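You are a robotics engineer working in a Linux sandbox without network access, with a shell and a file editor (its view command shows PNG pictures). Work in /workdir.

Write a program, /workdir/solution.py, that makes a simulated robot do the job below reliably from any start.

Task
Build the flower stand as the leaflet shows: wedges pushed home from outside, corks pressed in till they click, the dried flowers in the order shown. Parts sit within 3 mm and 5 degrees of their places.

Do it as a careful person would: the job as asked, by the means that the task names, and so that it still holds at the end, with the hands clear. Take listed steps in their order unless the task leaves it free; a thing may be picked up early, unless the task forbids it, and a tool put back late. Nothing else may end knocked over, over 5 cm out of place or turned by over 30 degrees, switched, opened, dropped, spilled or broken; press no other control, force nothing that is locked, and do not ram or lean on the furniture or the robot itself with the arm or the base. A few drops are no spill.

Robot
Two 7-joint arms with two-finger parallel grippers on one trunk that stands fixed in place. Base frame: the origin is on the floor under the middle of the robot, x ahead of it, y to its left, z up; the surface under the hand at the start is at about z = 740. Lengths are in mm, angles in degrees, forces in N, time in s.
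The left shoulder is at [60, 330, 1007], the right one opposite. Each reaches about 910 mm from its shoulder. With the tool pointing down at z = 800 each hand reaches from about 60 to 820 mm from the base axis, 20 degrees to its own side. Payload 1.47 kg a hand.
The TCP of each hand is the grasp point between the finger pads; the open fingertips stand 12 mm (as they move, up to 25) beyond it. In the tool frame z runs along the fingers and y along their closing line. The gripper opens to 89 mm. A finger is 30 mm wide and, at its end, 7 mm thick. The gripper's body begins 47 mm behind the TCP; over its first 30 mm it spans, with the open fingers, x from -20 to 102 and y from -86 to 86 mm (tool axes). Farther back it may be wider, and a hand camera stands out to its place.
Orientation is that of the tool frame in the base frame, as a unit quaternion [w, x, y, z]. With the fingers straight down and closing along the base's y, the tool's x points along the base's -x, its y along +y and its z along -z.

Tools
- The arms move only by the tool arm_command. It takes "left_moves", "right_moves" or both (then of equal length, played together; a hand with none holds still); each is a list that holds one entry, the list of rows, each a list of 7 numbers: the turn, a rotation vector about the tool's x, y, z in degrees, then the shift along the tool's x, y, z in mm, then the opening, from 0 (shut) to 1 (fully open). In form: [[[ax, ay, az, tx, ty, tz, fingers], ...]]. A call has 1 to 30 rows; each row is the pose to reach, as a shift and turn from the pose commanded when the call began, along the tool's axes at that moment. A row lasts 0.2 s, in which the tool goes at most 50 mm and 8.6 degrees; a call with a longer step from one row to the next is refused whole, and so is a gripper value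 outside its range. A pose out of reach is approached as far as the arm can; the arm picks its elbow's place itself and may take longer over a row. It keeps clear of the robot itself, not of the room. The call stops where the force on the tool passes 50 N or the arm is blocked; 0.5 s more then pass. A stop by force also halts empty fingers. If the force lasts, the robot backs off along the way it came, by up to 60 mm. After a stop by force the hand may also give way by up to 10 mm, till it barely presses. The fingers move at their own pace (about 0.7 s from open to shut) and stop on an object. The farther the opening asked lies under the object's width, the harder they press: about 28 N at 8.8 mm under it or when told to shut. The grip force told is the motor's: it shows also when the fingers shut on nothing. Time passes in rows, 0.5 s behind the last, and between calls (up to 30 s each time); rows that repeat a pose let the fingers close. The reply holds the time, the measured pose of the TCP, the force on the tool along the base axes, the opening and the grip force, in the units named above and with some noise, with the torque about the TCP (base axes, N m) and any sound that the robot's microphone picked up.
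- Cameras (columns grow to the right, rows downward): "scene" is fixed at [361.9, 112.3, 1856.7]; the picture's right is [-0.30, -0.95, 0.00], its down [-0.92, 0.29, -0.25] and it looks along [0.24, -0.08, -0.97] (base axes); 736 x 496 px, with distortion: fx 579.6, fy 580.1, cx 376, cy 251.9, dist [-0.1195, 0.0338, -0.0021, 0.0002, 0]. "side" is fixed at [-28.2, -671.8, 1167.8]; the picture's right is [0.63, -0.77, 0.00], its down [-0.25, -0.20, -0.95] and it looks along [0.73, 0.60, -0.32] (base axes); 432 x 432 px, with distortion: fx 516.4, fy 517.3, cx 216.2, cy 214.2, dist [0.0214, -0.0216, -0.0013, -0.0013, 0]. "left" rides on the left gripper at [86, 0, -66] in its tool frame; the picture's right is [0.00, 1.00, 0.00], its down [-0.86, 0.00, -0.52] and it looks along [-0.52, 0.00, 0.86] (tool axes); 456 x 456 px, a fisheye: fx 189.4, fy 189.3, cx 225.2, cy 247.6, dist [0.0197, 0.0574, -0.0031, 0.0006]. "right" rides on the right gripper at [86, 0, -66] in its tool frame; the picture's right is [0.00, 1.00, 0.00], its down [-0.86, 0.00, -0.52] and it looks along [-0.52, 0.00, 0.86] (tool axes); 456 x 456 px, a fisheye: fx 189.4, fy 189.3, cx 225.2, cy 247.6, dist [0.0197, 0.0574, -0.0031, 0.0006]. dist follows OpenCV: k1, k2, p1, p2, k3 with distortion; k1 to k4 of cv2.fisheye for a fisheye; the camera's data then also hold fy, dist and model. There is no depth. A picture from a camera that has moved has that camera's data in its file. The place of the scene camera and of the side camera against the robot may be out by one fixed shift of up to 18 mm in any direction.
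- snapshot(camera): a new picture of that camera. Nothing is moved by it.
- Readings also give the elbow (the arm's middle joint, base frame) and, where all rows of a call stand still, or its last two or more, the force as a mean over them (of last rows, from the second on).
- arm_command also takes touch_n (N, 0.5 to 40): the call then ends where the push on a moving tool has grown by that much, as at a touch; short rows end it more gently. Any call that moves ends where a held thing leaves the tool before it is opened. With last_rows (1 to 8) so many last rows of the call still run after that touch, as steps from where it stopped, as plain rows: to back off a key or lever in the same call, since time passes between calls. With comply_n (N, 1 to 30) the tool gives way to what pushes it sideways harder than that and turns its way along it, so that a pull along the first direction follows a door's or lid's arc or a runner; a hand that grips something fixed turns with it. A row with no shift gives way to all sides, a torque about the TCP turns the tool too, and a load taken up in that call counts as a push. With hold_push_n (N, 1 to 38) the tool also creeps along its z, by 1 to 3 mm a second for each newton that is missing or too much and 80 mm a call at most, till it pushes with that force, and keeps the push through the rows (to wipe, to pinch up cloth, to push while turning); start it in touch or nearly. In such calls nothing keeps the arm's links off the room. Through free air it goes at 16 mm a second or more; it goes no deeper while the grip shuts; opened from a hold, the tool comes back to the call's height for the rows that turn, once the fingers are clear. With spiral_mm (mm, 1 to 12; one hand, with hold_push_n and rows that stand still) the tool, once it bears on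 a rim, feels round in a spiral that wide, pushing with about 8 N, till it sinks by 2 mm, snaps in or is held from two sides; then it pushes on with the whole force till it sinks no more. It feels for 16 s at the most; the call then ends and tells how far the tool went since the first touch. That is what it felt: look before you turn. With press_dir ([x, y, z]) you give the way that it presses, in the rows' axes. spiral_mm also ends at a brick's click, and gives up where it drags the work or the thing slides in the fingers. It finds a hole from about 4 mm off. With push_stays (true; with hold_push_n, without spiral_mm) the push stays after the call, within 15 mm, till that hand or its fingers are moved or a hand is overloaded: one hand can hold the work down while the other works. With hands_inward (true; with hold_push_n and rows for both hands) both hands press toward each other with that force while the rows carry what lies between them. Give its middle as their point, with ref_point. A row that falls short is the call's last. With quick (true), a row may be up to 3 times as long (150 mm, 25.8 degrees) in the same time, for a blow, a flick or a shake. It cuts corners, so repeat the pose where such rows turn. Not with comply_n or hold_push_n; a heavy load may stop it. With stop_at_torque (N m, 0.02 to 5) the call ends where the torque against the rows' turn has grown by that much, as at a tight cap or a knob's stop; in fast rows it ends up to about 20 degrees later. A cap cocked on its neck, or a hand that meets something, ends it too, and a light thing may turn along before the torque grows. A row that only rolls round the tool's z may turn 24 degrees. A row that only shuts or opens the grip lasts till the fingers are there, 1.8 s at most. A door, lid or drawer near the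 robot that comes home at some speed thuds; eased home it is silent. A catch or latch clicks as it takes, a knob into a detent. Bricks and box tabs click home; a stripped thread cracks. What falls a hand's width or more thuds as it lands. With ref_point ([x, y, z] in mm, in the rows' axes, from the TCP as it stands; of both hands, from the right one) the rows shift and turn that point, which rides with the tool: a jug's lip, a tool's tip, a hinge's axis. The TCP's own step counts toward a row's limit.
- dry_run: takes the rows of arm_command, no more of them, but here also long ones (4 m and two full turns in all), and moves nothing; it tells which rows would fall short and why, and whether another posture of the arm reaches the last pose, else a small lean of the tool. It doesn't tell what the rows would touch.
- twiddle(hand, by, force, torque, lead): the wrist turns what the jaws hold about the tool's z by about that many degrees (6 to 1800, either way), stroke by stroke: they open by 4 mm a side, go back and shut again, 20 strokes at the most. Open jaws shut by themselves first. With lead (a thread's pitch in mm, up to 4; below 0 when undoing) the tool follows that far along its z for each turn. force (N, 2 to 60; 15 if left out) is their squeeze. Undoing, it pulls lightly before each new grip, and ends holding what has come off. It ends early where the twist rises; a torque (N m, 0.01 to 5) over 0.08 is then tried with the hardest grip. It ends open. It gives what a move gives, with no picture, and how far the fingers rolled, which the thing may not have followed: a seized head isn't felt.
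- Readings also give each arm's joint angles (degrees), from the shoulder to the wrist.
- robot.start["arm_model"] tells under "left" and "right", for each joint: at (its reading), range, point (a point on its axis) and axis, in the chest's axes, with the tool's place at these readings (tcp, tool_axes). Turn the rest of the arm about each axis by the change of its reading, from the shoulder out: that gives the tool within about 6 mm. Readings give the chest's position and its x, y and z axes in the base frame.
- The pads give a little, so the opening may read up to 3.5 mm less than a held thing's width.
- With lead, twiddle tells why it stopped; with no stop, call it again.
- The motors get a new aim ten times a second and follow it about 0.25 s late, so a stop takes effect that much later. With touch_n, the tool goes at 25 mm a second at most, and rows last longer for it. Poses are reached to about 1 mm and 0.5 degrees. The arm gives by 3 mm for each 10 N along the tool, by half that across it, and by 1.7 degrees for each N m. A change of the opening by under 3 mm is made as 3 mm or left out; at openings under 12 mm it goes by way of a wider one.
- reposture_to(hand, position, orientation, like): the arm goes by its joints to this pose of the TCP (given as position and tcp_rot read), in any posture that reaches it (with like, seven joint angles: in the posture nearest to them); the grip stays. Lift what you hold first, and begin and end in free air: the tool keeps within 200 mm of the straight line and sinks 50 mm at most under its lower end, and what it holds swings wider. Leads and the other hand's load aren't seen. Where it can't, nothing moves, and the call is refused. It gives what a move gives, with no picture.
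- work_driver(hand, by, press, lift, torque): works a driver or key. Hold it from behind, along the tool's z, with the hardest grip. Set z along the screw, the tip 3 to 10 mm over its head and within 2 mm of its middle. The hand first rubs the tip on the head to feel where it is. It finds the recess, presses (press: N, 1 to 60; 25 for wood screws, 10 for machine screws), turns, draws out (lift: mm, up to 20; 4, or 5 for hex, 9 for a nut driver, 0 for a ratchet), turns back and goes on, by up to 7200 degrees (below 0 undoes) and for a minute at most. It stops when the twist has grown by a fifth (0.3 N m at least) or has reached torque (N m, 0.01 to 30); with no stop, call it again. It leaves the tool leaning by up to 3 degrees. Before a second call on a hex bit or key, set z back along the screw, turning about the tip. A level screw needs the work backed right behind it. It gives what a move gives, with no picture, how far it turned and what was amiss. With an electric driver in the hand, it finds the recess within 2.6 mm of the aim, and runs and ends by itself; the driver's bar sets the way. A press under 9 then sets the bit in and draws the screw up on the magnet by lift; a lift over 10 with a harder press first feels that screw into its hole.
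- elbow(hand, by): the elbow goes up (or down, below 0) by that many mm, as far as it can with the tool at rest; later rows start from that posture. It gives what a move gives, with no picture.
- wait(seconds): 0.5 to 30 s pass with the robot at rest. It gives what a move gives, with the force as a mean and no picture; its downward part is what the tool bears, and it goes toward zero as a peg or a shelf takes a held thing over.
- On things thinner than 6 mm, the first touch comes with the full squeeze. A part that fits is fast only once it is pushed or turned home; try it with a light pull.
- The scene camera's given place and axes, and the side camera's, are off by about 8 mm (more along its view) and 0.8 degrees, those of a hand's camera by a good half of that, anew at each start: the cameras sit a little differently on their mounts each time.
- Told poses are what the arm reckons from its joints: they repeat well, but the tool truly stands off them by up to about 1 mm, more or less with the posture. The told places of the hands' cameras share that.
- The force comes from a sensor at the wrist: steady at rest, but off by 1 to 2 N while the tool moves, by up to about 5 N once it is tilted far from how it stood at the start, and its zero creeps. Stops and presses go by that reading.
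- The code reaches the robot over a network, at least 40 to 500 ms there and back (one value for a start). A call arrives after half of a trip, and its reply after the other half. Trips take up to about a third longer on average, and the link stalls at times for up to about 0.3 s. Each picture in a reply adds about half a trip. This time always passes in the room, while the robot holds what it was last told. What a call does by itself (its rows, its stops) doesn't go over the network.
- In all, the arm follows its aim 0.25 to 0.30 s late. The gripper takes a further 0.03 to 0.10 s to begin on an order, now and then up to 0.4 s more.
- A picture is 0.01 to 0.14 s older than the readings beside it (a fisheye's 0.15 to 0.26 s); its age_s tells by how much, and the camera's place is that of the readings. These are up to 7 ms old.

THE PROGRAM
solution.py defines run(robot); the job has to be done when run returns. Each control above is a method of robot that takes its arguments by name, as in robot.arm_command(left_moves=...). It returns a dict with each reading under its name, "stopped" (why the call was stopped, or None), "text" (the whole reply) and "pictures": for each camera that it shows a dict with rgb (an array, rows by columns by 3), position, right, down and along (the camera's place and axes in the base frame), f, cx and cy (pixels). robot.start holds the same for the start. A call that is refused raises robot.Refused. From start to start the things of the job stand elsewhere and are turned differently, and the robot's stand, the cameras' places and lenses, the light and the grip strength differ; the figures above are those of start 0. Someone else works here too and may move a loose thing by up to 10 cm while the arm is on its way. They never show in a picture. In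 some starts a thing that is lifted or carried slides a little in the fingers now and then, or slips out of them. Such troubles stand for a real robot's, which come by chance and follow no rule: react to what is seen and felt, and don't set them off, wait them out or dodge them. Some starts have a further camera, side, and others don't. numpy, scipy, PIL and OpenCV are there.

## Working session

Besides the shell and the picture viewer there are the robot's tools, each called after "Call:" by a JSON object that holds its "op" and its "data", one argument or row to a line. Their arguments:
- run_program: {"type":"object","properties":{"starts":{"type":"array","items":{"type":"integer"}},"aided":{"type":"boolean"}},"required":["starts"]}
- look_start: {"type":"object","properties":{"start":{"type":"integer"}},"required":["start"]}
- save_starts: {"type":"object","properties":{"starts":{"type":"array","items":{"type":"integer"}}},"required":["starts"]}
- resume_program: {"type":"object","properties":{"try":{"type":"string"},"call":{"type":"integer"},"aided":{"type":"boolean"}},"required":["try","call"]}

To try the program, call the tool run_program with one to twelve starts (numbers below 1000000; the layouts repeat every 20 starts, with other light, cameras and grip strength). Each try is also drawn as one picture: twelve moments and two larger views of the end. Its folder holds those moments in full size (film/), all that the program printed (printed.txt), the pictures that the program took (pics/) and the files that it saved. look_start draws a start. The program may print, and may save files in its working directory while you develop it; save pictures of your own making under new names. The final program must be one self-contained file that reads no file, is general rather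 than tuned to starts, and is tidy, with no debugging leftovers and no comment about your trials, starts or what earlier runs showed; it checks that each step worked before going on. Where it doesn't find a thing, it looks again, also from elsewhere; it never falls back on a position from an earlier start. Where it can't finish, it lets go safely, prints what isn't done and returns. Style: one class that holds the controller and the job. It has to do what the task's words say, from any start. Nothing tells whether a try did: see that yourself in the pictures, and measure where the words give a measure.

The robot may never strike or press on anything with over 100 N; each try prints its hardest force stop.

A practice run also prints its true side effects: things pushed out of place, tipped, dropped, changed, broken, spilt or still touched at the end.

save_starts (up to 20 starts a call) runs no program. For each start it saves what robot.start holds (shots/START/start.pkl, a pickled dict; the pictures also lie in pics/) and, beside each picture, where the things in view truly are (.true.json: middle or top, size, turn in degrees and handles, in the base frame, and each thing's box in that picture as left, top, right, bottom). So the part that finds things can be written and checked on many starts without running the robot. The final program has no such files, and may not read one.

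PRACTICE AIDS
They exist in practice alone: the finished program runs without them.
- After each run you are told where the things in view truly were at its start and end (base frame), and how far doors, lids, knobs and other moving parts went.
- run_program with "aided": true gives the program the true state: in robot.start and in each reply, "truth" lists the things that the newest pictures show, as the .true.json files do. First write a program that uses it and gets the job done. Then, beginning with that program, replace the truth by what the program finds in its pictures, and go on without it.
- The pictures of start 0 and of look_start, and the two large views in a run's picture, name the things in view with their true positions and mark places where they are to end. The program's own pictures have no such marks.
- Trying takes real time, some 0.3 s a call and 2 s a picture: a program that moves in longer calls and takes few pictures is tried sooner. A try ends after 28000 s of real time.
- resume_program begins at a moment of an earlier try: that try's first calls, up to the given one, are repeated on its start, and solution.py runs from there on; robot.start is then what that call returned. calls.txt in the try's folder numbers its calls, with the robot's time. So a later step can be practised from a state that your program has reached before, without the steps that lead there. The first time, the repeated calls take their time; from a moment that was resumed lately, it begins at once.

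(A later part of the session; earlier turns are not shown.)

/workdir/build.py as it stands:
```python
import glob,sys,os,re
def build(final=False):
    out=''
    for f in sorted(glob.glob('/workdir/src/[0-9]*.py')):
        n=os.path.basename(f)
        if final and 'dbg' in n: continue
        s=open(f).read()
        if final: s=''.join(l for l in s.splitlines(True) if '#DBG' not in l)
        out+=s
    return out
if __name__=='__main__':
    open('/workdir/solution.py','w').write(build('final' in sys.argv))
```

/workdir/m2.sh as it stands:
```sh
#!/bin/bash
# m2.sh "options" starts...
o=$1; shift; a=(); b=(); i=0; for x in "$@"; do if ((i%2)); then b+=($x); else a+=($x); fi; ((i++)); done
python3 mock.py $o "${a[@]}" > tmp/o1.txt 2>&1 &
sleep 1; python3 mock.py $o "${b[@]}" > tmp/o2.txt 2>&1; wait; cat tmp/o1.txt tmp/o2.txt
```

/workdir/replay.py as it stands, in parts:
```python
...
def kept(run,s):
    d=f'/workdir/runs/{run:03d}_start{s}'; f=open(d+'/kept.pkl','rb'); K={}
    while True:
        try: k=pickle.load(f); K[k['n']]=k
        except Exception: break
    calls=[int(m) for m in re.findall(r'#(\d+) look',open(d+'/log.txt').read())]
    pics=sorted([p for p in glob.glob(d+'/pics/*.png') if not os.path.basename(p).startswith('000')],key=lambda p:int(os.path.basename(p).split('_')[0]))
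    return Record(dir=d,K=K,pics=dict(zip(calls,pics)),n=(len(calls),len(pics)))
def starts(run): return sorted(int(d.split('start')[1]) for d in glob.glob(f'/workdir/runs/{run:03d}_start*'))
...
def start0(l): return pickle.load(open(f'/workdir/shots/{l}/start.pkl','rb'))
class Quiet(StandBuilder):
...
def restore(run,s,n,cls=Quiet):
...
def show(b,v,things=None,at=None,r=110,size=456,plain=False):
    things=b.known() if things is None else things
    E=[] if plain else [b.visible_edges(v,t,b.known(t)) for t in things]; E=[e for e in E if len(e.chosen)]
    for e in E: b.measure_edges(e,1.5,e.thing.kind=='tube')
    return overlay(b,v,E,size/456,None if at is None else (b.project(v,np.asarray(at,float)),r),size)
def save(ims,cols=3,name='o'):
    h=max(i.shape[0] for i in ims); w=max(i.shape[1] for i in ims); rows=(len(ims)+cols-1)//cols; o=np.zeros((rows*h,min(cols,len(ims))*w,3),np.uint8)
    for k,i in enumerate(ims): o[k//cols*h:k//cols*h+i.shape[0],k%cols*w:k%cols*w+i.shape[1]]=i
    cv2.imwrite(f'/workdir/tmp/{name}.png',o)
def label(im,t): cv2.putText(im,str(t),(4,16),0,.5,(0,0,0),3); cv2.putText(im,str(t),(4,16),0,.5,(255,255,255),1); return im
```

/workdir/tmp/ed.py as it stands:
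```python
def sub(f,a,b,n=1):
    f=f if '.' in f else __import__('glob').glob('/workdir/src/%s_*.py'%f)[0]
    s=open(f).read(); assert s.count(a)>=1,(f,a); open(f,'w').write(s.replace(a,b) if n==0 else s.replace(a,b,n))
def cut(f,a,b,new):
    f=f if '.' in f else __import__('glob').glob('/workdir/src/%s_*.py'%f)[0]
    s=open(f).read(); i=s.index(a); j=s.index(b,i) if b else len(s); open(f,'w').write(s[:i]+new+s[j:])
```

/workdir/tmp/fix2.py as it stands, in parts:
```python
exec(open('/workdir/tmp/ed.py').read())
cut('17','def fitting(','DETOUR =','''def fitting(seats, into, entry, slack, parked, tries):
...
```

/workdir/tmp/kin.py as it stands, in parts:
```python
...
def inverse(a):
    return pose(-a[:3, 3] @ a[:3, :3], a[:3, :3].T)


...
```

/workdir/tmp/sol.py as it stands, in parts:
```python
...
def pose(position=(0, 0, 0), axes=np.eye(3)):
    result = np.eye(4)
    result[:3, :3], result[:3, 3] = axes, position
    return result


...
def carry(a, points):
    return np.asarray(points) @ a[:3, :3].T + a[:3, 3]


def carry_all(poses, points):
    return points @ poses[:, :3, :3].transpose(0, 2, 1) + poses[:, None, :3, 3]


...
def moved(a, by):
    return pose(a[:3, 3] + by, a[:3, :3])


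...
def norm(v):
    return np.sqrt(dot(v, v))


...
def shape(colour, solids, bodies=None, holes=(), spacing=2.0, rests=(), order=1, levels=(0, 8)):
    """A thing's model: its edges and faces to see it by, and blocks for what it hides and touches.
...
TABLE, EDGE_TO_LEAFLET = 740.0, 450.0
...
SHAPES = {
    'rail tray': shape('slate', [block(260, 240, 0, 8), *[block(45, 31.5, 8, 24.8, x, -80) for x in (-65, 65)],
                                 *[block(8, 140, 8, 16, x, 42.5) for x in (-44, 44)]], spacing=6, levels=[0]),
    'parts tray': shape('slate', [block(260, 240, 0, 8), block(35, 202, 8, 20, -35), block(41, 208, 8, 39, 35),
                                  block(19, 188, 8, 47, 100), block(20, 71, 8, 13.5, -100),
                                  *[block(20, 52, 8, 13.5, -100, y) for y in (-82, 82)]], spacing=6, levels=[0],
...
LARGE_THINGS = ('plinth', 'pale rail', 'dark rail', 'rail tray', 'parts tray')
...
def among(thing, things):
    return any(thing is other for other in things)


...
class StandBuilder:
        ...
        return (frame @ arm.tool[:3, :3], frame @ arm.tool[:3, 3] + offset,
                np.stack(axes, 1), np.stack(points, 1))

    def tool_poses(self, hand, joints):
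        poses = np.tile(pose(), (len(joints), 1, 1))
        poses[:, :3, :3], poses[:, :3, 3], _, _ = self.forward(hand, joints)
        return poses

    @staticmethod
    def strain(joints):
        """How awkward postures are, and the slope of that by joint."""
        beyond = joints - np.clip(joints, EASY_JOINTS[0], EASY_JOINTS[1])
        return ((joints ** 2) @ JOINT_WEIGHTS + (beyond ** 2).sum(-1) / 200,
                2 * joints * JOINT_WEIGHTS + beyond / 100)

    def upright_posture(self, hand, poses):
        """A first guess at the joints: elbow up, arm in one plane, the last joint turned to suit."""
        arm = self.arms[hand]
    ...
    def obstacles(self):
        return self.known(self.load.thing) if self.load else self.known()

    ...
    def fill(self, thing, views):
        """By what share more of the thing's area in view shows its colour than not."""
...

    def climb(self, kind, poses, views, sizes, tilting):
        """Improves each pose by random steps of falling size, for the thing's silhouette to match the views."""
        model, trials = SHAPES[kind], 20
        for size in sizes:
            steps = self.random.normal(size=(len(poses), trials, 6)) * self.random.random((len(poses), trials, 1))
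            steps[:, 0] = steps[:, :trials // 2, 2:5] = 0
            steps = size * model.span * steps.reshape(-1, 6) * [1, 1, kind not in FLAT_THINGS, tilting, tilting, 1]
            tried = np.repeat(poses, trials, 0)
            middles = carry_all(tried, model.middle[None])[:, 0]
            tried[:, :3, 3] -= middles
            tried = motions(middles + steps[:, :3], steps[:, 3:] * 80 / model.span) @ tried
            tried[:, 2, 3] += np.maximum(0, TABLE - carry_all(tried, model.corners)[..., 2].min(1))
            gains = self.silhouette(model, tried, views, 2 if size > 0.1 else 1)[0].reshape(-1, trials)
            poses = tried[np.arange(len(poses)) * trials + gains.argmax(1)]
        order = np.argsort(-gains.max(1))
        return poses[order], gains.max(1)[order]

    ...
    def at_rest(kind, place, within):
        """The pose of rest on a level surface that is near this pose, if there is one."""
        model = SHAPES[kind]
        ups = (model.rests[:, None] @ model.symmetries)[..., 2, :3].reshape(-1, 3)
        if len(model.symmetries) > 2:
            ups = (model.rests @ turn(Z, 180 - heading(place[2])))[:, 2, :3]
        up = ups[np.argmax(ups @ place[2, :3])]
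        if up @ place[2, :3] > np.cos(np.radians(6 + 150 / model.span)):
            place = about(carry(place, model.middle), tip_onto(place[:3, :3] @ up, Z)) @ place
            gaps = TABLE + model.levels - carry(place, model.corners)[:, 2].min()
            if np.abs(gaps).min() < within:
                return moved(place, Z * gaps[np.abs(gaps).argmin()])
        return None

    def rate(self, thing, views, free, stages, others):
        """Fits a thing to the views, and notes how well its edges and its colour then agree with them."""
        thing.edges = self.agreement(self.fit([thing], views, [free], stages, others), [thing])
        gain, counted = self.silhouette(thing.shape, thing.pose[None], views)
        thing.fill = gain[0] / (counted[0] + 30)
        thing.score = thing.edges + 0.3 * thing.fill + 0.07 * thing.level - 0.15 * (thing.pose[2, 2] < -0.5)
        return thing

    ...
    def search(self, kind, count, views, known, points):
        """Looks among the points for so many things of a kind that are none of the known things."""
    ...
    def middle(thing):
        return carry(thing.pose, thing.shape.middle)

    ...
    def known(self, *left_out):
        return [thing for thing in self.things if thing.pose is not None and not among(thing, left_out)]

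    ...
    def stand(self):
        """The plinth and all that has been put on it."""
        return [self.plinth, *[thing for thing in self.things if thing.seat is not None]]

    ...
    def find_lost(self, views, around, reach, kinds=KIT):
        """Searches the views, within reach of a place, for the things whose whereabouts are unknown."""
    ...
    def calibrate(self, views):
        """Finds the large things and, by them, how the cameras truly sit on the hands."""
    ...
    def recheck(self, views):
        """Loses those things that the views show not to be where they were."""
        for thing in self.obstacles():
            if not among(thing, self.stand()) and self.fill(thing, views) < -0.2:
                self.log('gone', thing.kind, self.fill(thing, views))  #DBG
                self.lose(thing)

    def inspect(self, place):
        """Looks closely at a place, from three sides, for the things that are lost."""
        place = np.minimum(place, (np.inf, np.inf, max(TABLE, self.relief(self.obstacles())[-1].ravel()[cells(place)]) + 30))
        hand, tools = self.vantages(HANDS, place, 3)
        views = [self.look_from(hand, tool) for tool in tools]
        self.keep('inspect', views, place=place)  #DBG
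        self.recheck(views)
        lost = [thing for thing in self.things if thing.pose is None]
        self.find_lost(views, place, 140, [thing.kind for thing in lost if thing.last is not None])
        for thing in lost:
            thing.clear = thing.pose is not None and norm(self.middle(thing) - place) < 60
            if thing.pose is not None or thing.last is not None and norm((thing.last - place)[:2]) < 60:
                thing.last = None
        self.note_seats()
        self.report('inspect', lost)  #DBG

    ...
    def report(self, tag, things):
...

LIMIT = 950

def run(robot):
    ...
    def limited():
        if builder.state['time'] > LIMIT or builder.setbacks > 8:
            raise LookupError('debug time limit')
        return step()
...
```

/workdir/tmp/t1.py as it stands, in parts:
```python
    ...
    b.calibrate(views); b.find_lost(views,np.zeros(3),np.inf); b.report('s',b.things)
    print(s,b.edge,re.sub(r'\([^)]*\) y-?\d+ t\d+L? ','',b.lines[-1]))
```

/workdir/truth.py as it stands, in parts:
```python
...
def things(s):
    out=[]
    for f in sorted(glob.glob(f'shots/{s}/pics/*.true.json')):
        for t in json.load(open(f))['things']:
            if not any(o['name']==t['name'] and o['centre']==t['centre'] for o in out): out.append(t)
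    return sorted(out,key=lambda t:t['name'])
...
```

```bash
cd /workdir; cat > tmp/t2.py <<'E'
from replay import *
for n in (27,28,29,31):
    b,views,k=restore(8,26,n); lost=[t for t in b.things if t.pose is None]
    b.find_lost(views,k['more']['place'],140,[t.kind for t in lost if t.last is not None]); b.report('i',lost); print(n,b.lines[-2][-40:],b.lines[-1])
# all inspects
for s in starts(8):
    for n,k in kept(8,s).K.items():
        if k['tag']=='inspect':
            b,views,k=restore(8,s,n); b.recheck(views); lost=[t for t in b.things if t.pose is None and t.last is not None]
            b.find_lost(views,k['more']['place'],140,[t.kind for t in lost]); b.report('i',lost)
            print(s,n,re.sub(r'\([^)]*\) y-?\d+ ','',b.lines[-1])[2:150],[l for l in b.lines if 'gone' in l])
E
time ./py tmp/t2.py
```

```text
27   94.  749.3] fill 0.89 edges 0.62 False   i globe amaranth (654.1 127.9 744.6) y-140 t85 ERR[2.1 -0.1 -1.4 y0 t-1]
28   93.9 750.3] fill 0.88 edges 0.67 False   i globe amaranth (652.7 128.0 745.8) y-152 t86 ERR[0.7 0.0 -0.2 y0 t-0]
29   94.3 750.4] fill 0.91 edges 0.61 False   i globe amaranth (653.3 128.7 746.1) y-146 t86 ERR[1.3 0.7 0.1 y0 t-0]
31 443.   746. ] fill 0.92 edges 0.61 False   i lavender (593.1 -497.2 743.9) y150 t88 ERR[-0.9 -2.2 -1.1 y0 t-0]
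22 16 i wedge t0L ERR[-0.0 -0.2 0.0 y-1 t0] []
22 17 i wedge t0L ERR[1.4 1.2 0.1 y-0 t0] []
24 3 i post t0L ERR[0.6 0.2 0.0 y-1 t0] []
24 25 i wedge t13 ERR[-0.1 -0.1 1.3 y0 t-0] []
24 26 i tube t4 ERR[-4.5 -8.0 32.4 y0 t4] | wedge t18 ERR[0.4 0.7 0.2 y-1 t-1] ['gone tube -0.46906996197798523']
24 34 i tube t116 ERR[-1.6 -48.1 16.3 y0 t116] | tube LOST | wedge t0L ERR[-0.5 0.1 0.1 y-0 t0] ['gone tube -0.9359346355309658', 'gone tube -0.8858792722643235']
24 42 i tube LOST | tube LOST ['gone tube -0.9524535672943406']
24 43 i tube LOST []
24 47 i tube t0L ERR[0.5 -1.1 -0.0 y0 t0] []
24 55 i tube LOST []
24 56 i tube t2 ERR[1.2 2.7 -1.0 y0 t2] []
24 57 i tube t177 ERR[2.1 1.5 0.7 y0 t177] []
24 59 i tube LOST | tube LOST ['gone tube -0.954418330125764']
24 60 i tube LOST | tube LOST ['gone tube -0.9292563168815106']
24 61 i tube LOST | tube LOST ['gone tube -0.9492397670744147']
24 62 i tube LOST | tube LOST ['gone tube -0.9525158301694224']
24 64 i tube LOST | tube LOST ['gone tube -0.9486042822557457']
24 66 i tube LOST []
25 17 i wedge t90 ERR[1.4 0.9 1.2 y0 t-0] []
25 18 i wedge t0L ERR[0.8 1.0 0.0 y1 t0] []
25 20 i wedge LOST []
25 22 i bunny tail t86 ERR[0.9 -0.3 -0.0 y0 t-1] []
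25 24 i wedge LOST []
25 26 i billy button t1 ERR[-2.4 2.6 0.3 y0 t-2] []
25 28 i wedge t0L ERR[0.3 2.0 -0.0 y-1 t0] []
25 34 i wedge t90L ERR[1.1 -0.3 0.0 y0 t0] []
25 35 i wedge t90L ERR[1.5 1.5 0.0 y0 t0] []
25 37 i tube LOST | wedge t0L ERR[0.9 -0.4 0.0 y0 t0] ['gone tube -0.21161996496903399']
26 18 i wedge t20 ERR[-0.1 -1.1 -0.4 y0 t1] []
26 19 i tube LOST | wedge t1 ERR[-1.2 -1.7 -3.1 y-1 t1] ['gone tube -0.4289901564482122']
26 27 i globe amaranth t85 ERR[2.1 -0.1 -1.4 y0 t-1] []
26 28 i globe amaranth t86 ERR[0.7 0.0 -0.2 y0 t-0] []
26 29 i globe amaranth t86 ERR[1.3 0.7 0.1 y0 t-0] []
26 31 i lavender t88 ERR[-0.9 -2.2 -1.1 y0 t-0] | tube LOST ['gone tube -0.8639522581090529']
26 33 i wedge t0 ERR[0.1 -0.5 0.8 y0 t0] []
26 40 i tube LOST []
28 20 i tube t71 ERR[-57.4 -18.9 -11.8 y0 t71] | wedge t90 ERR[-1.1 -0.4 0.8 y0 t0] ['gone tube -0.46005697790357747']
28 21 i wedge t18 ERR[-1.2 0.2 1.0 y1 t-0] []
28 29 i wedge t90L ERR[-0.8 0.3 -0.0 y0 t-0] []
28 31 i wedge t0L ERR[-0.9 -0.2 -0.1 y-0 t0] []
28 38 i tube LOST []
28 39 i tube LOST []
30 16 i wedge t1 ERR[0.4 -0.1 1.1 y0 t1] []
30 17 i tube t111 ERR[-15.9 29.7 10.1 y0 t111] | wedge t0L ERR[-0.3 0.2 0.0 y0 t0] ['gone tube -0.8609694325150019']
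30 23 i wedge t90L ERR[-0.5 -0.5 0.0 y0 t0] []
30 24 i wedge t90 ERR[-0.1 -0.8 0.9 y0 t-0] []
30 26 i wedge LOST []
30 27 i wedge LOST []
30 29 i wedge LOST []
31 18 i tube LOST | wedge t14 ERR[0.1 0.2 0.9 y-1 t-1] ['gone tube -0.3261815017838833']
31 19 i wedge t16 ERR[-1.0 0.7 -0.1 y-0 t0] []
31 32 i tube t90L ERR[-0.2 0.2 -0.5 y0 t-0] []
31 33 i tube LOST []
31 34 i tube LOST []
31 36 i tube LOST []
31 38 i tube LOST []
32 2 i post t77 ERR[0.1 -0.5 0.7 y0 t-1] []
32 3 i tube t72L ERR[-0.0 0.7 0.3 y0 t1] | wedge LOST ['gone wedge -0.3311402557694488']
32 4 i wedge t90L ERR[-0.0 0.0 0.0 y0 t0] []
32 9 i tube t90L ERR[0.6 0.8 -0.5 y0 t0] | wedge LOST ['gone wedge -0.2904147028924836']
32 10 i wedge t90L ERR[-0.4 0.0 0.1 y0 t0] []
32 13 i post t90L ERR[-0.1 -0.2 -0.1 y0 t0] []
32 33 i wedge t90L ERR[0.7 -0.0 0.0 y0 t0] []
32 35 i wedge t0L ERR[0.5 0.1 -0.0 y-0 t0] []
32 44 i wedge t90L ERR[-0.3 -0.8 0.0 y0 t0] []
32 46 i wedge t90L ERR[0.2 0.4 -0.1 y0 t-0] []
32 48 i wedge t0L ERR[-0.1 1.3 0.1 y-1 t0] []
32 50 i wedge t2 ERR[0.4 -0.6 0.9 y0 t2] []
32 57 i tube t90L ERR[0.7 -0.1 -0.6 y0 t0] []
32 59 i parts tray t0L | tube LOST | sign t0L ERR[0.2 0.1 -0.2 y0 t0] []
32 60 i tube t90L ERR[0.2 0.2 -0.5 y0 t-0] []
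32 74 i tube LOST []
32 76 i tube LOST []
37 2 i post t90L ERR[-0.2 0.1 -0.1 y0 t-0] []
37 10 i post t90L ERR[-0.1 0.3 -0.1 y0 t0] []
37 20 i wedge t1 ERR[-0.0 0.5 1.3 y-0 t1] []
37 21 i wedge t0 ERR[0.4 0.7 0.8 y0 t0] []
37 33 i wedge t0L ERR[-0.2 0.9 0.0 y-0 t0] []
37 34 i wedge t0L ERR[-0.3 1.2 0.0 y-0 t0] []
37 36 i wedge LOST []
39 18 i wedge t90L ERR[0.4 -0.5 0.0 y0 t0] []
39 19 i wedge t0L ERR[1.0 0.1 0.1 y1 t0] []
39 28 i wedge t94 ERR[0.5 -0.6 1.0 y0 t4] []
39 30 i wedge t91 ERR[1.1 -0.4 1.0 y0 t1] []
39 32 i wedge t90L ERR[-0.3 0.2 0.0 y0 t0] []
39 33 i parts tray t0L []
39 35 i wedge t0L ERR[0.2 0.2 -0.1 y-0 t0] []
39 43 i lavender t2 ERR[1.5 -1.0 1.3 y0 t1] | tube t3 ERR[0.6 -2.5 -0.3 y0 t3] []
120 18 i wedge t0L ERR[0.0 -0.2 0.0 y0 t0] []
120 19 i wedge t0L ERR[0.1 -0.9 0.0 y1 t0] []
120 33 i tube t90L ERR[-0.5 -0.2 -0.5 y0 t0] []
120 34 i tube t90L ERR[0.4 0.0 0.5 y0 t0] []
120 42 i tube t3 ERR[-1.1 -2.1 -0.3 y0 t2] []
120 50 i tube t90L ERR[-0.8 -0.2 0.4 y0 t0] []
120 52 i tube t90L ERR[-1.0 0.7 0.5 y0 t0] []
120 63 i tube LOST []
real	0m59.857s
user	0m58.485s
sys	0m0.361s
```

```bash
cd /workdir; cat > tmp/t3.py <<'E'
from replay import *
ims=[]
for s,n in ((24,26),(25,37),(26,19),(26,31),(28,20),(30,17),(31,18),(32,3),(32,9)):
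    b,views,k=restore(8,s,n); b.truth+=[t for v in kept(8,s).K[1]['views'] for t in v['truth']]
    for t in b.obstacles():
        f=b.fill(t,views)
        if f<-.2 and not among(t,b.stand()):
            b.report('g',[t]); print(s,n,round(f,2),b.lines[-1],[round(b.fill(t,[v]),2) for v in views])
            v=min(views,key=lambda v:b.fill(t,[v])); ims.append(label(show(b,v,[t],b.middle(t),70,300),f'{s}/{n}'))
save(ims,5)
E
./py tmp/t3.py
```

```text
24 26 -0.47   g tube (568.8 -532.5 760.5) y91 t90L ERR[-66.2 -278.5 -33.5 y0 t90] [np.float64(0.0), np.float64(0.0), np.float64(-0.47)]
25 37 -0.21   g tube (573.3 -579.8 760.5) y-89 t90L ERR[-105.7 -170.8 7.5 y0 t-0] [np.float64(0.0), np.float64(0.0), np.float64(-0.21)]
26 19 -0.43   g tube (563.0 -637.0 776.4) y8 t89 ERR[45.0 -234.0 -9.6 y0 t89] [np.float64(-0.36), np.float64(-0.03), np.float64(-0.15)]
26 31 -0.86   g tube (563.0 -637.0 776.4) y8 t89 ERR[45.0 -234.0 -9.6 y0 t89] [np.float64(-0.28), np.float64(-0.76), np.float64(-0.74)]
28 20 -0.46   g tube (652.8 -580.5 760.5) y-87 t90L ERR[-91.2 -274.5 -25.5 y0 t90] [np.float64(-0.46), np.float64(0.0), np.float64(0.0)]
30 17 -0.86   g tube (697.2 -576.3 780.3) y-180 t80 ERR[-93.8 -228.3 -5.7 y0 t80] [np.float64(-0.68), np.float64(-0.8), np.float64(0.0)]
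31 18 -0.33   g tube (564.8 -584.8 777.6) y-160 t91 ERR[-12.2 -232.8 -8.4 y0 t91] [np.float64(-0.33), np.float64(0.0), np.float64(0.0)]
32 3 -0.33   g wedge (449.8 -356.3 743.0) y-54 t90L ERR[0.8 -0.3 -0.0 y0 t0] [np.float64(0.0), np.float64(-0.33), np.float64(0.0)]
32 9 -0.29   g wedge (445.9 -489.0 743.0) y61 t90L ERR[-0.1 0.0 -0.0 y0 t-0] [np.float64(-0.26), np.float64(-0.1), np.float64(0.0)]
```

View /workdir/tmp/o.png

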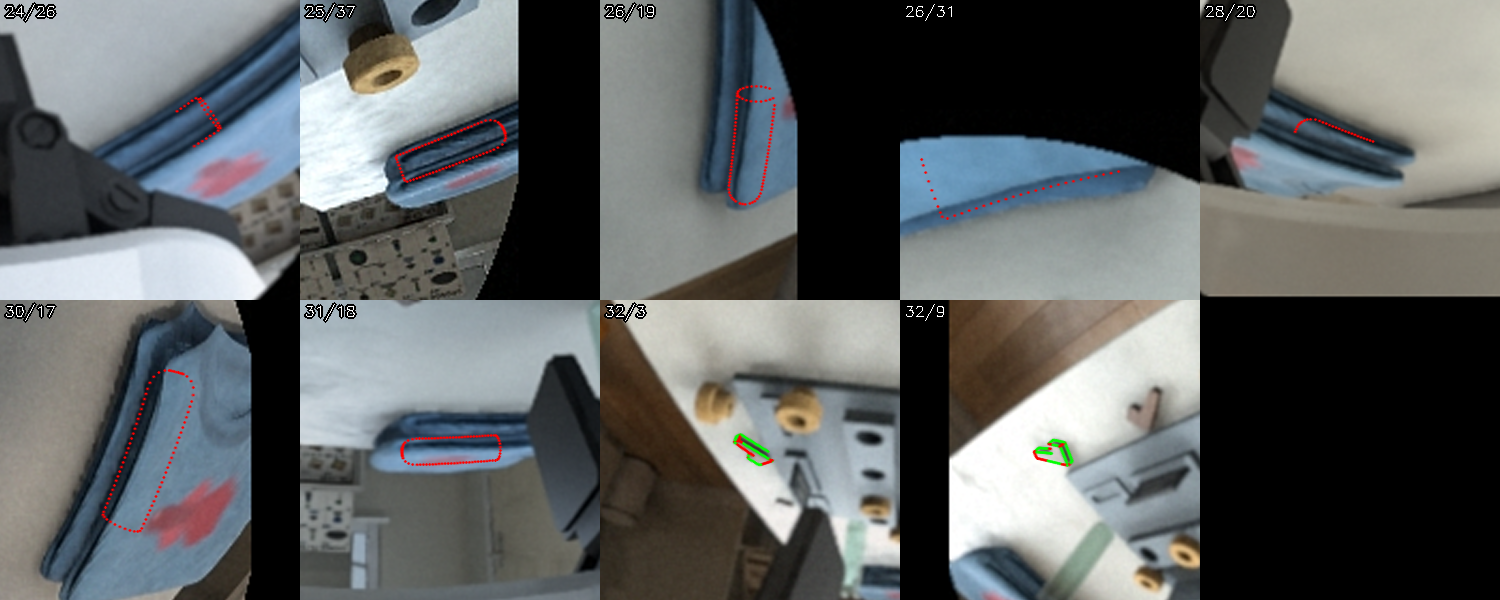

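```bash
cd /workdir; cat > tmp/fix3.py <<'E'
exec(open('/workdir/tmp/ed.py').read())
sub('52',"        self.find_lost(views, place, 140, [thing.kind for thing in lost if thing.last is not None])",
"        self.find_lost(views, place, 140, [thing.kind for thing in lost\n                                           if thing.last is not None and norm((thing.last - place)[:2]) < 140])")
sub('91',"LIMIT = 950","LIMIT = 1450")
sub('91',"setbacks > 8","setbacks > 10")
E
python3 tmp/fix3.py; cat > tmp/t1.py <<'E'
from replay import *
for s in map(int,sys.argv[2:]):
    b,views,k=restore(int(sys.argv[1]),s,1); b.things=Quiet(Record(start=start0(s%20))).things; b.plinth=b.things[0]
    b.calibrate(views); b.find_lost(views,np.zeros(3),np.inf); b.report('s',b.things)
    bad=[w for w in b.lines[-1].split('|') if 'LOST' in w or 'ERR' in w and max(abs(float(x)) for x in re.search(r'ERR\[(\S+) (\S+) (\S+)',w).groups())>2]
    print(s,b.edge,bad,flush=True)
E
(./py tmp/t1.py 8 24 25 26 28 31 & ./py tmp/t1.py 8 32 33 39 120; wait); python3 build.py
```

```text
24 401.0 [' tube (634.6 -85.5 786.0) y-13 t0L ERR[-0.4 0.5 -8.0 y0 t0] ']
32 402.0 []
25 402.0 []
33 401.0 []
26 401.0 [' lavender (701.3 -298.1 829.6) y-0 t2 ERR[-0.7 -2.1 -0.4 y0 t1] ', ' billy button (701.3 -186.2 819.3) y-0 t2 ERR[0.3 -2.2 0.3 y0 t1] ', ' globe amaranth (700.8 -354.4 819.8) y-0 t2 ERR[-0.2 -2.4 -0.2 y0 t1] ', ' bunny tail (701.4 -242.3 825.6) y-0 t2 ERR[-0.6 -2.3 -0.4 y0 t1] ', ' wedge (665.1 -319.3 750.0) y75 t0L ERR[-1.9 -1.3 -8.0 y-2 t0] ']
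39 400.0 []
28 400.0 []
120 400.0 []
31 401.0 []
```

```bash
cd /workdir; cat > tmp/fix4.py <<'E'
exec(open('/workdir/tmp/ed.py').read())
sub('45',"    def climb(",'''    def sunk(self, kind, poses):
        """For each pose of a thing, how deep it would lie in the table or in the base of a tray."""
        corners = carry_all(poses, SHAPES[kind].corners)
        floor = np.full(corners.shape[:2], TABLE)
        for tray in self.known() * (kind not in LARGE_THINGS):
            if 'tray' in tray.kind:
                floor[(np.abs(carry(inverse(tray.pose), corners)[..., :2]) < (126, 116)).all(-1)] = TABLE + 8
        return np.maximum(0, (floor - corners[..., 2]).max(1))

    def climb(''')
sub('45',"tried[:, 2, 3] += np.maximum(0, TABLE - carry_all(tried, model.corners)[..., 2].min(1))","tried[:, 2, 3] += self.sunk(kind, tried)")
sub('45',"    @staticmethod\n    def at_rest(kind,","    def at_rest(self, kind,")
sub('45',"""            if np.abs(gaps).min() < within:
                return moved(place, Z * gaps[np.abs(gaps).argmin()])
""","""            place = moved(place, Z * gaps[np.abs(gaps).argmin()])
            if np.abs(gaps).min() < within and self.sunk(kind, place[None])[0] < 3:
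                return place
""")
sub('45',"        thing.score = thing.edges + 0.3 * thing.fill + 0.07 * thing.level - 0.15 * (thing.pose[2, 2] < -0.5)",
"        thing.score = (thing.edges + 0.3 * thing.fill + 0.07 * thing.level - 0.15 * (thing.pose[2, 2] < -0.5)\n                       - 0.15 * (self.sunk(thing.kind, thing.pose[None])[0] > 4))")
E
python3 tmp/fix4.py; time (./py tmp/t1.py 8 24 25 26 28 31 22 & ./py tmp/t1.py 8 32 33 39 120 30 37; wait); python3 build.py; ./m2.sh "" 4 2 2>&1 | tail
```

```text
24 401.0 []
32 402.0 []
25 402.0 []
33 401.0 []
26 401.0 [' lavender (701.3 -298.1 829.6) y-0 t2 ERR[-0.7 -2.1 -0.4 y0 t1] ', ' billy button (701.3 -186.2 819.3) y-0 t2 ERR[0.3 -2.2 0.3 y0 t1] ', ' globe amaranth (700.8 -354.4 819.8) y-0 t2 ERR[-0.2 -2.4 -0.2 y0 t1] ', ' bunny tail (701.4 -242.3 825.6) y-0 t2 ERR[-0.6 -2.3 -0.4 y0 t1] ']
39 400.0 []
28 400.0 []
120 400.0 []
31 401.0 []
30 451.0 []
22 451.0 []
37 451.0 []
The flower stand is built.
== 4: sim 837s cpu 65 real 84 calls 364 missing [] parks 1
    
    
The flower stand is built.
== 2: sim 770s cpu 59 real 77 calls 343 missing [] parks 0
    109 fell short left [ 607. -124.  911.] [40. 66.  1. 26. -1. 88. 56.]
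    
real	1m14.460s
user	2m23.451s
sys	0m0.687s
```

```bash
cd /workdir; ls runs | tail -14; python3 build.py; python3 -m py_compile solution.py && grep -c "def sunk\|def find_edge\|def swing_room\|def along_stalk" solution.py; grep -n "bycolour" solution.py; rm -rf src_bak3; cp -r src src_bak3; pgrep -fa "mock.py" || echo no mock running
```

```text
007_start60
007_start80
008_start120
008_start22
008_start24
008_start25
008_start26
008_start28
008_start30
008_start31
008_start32
008_start33
008_start37
008_start39
4
no mock running
```

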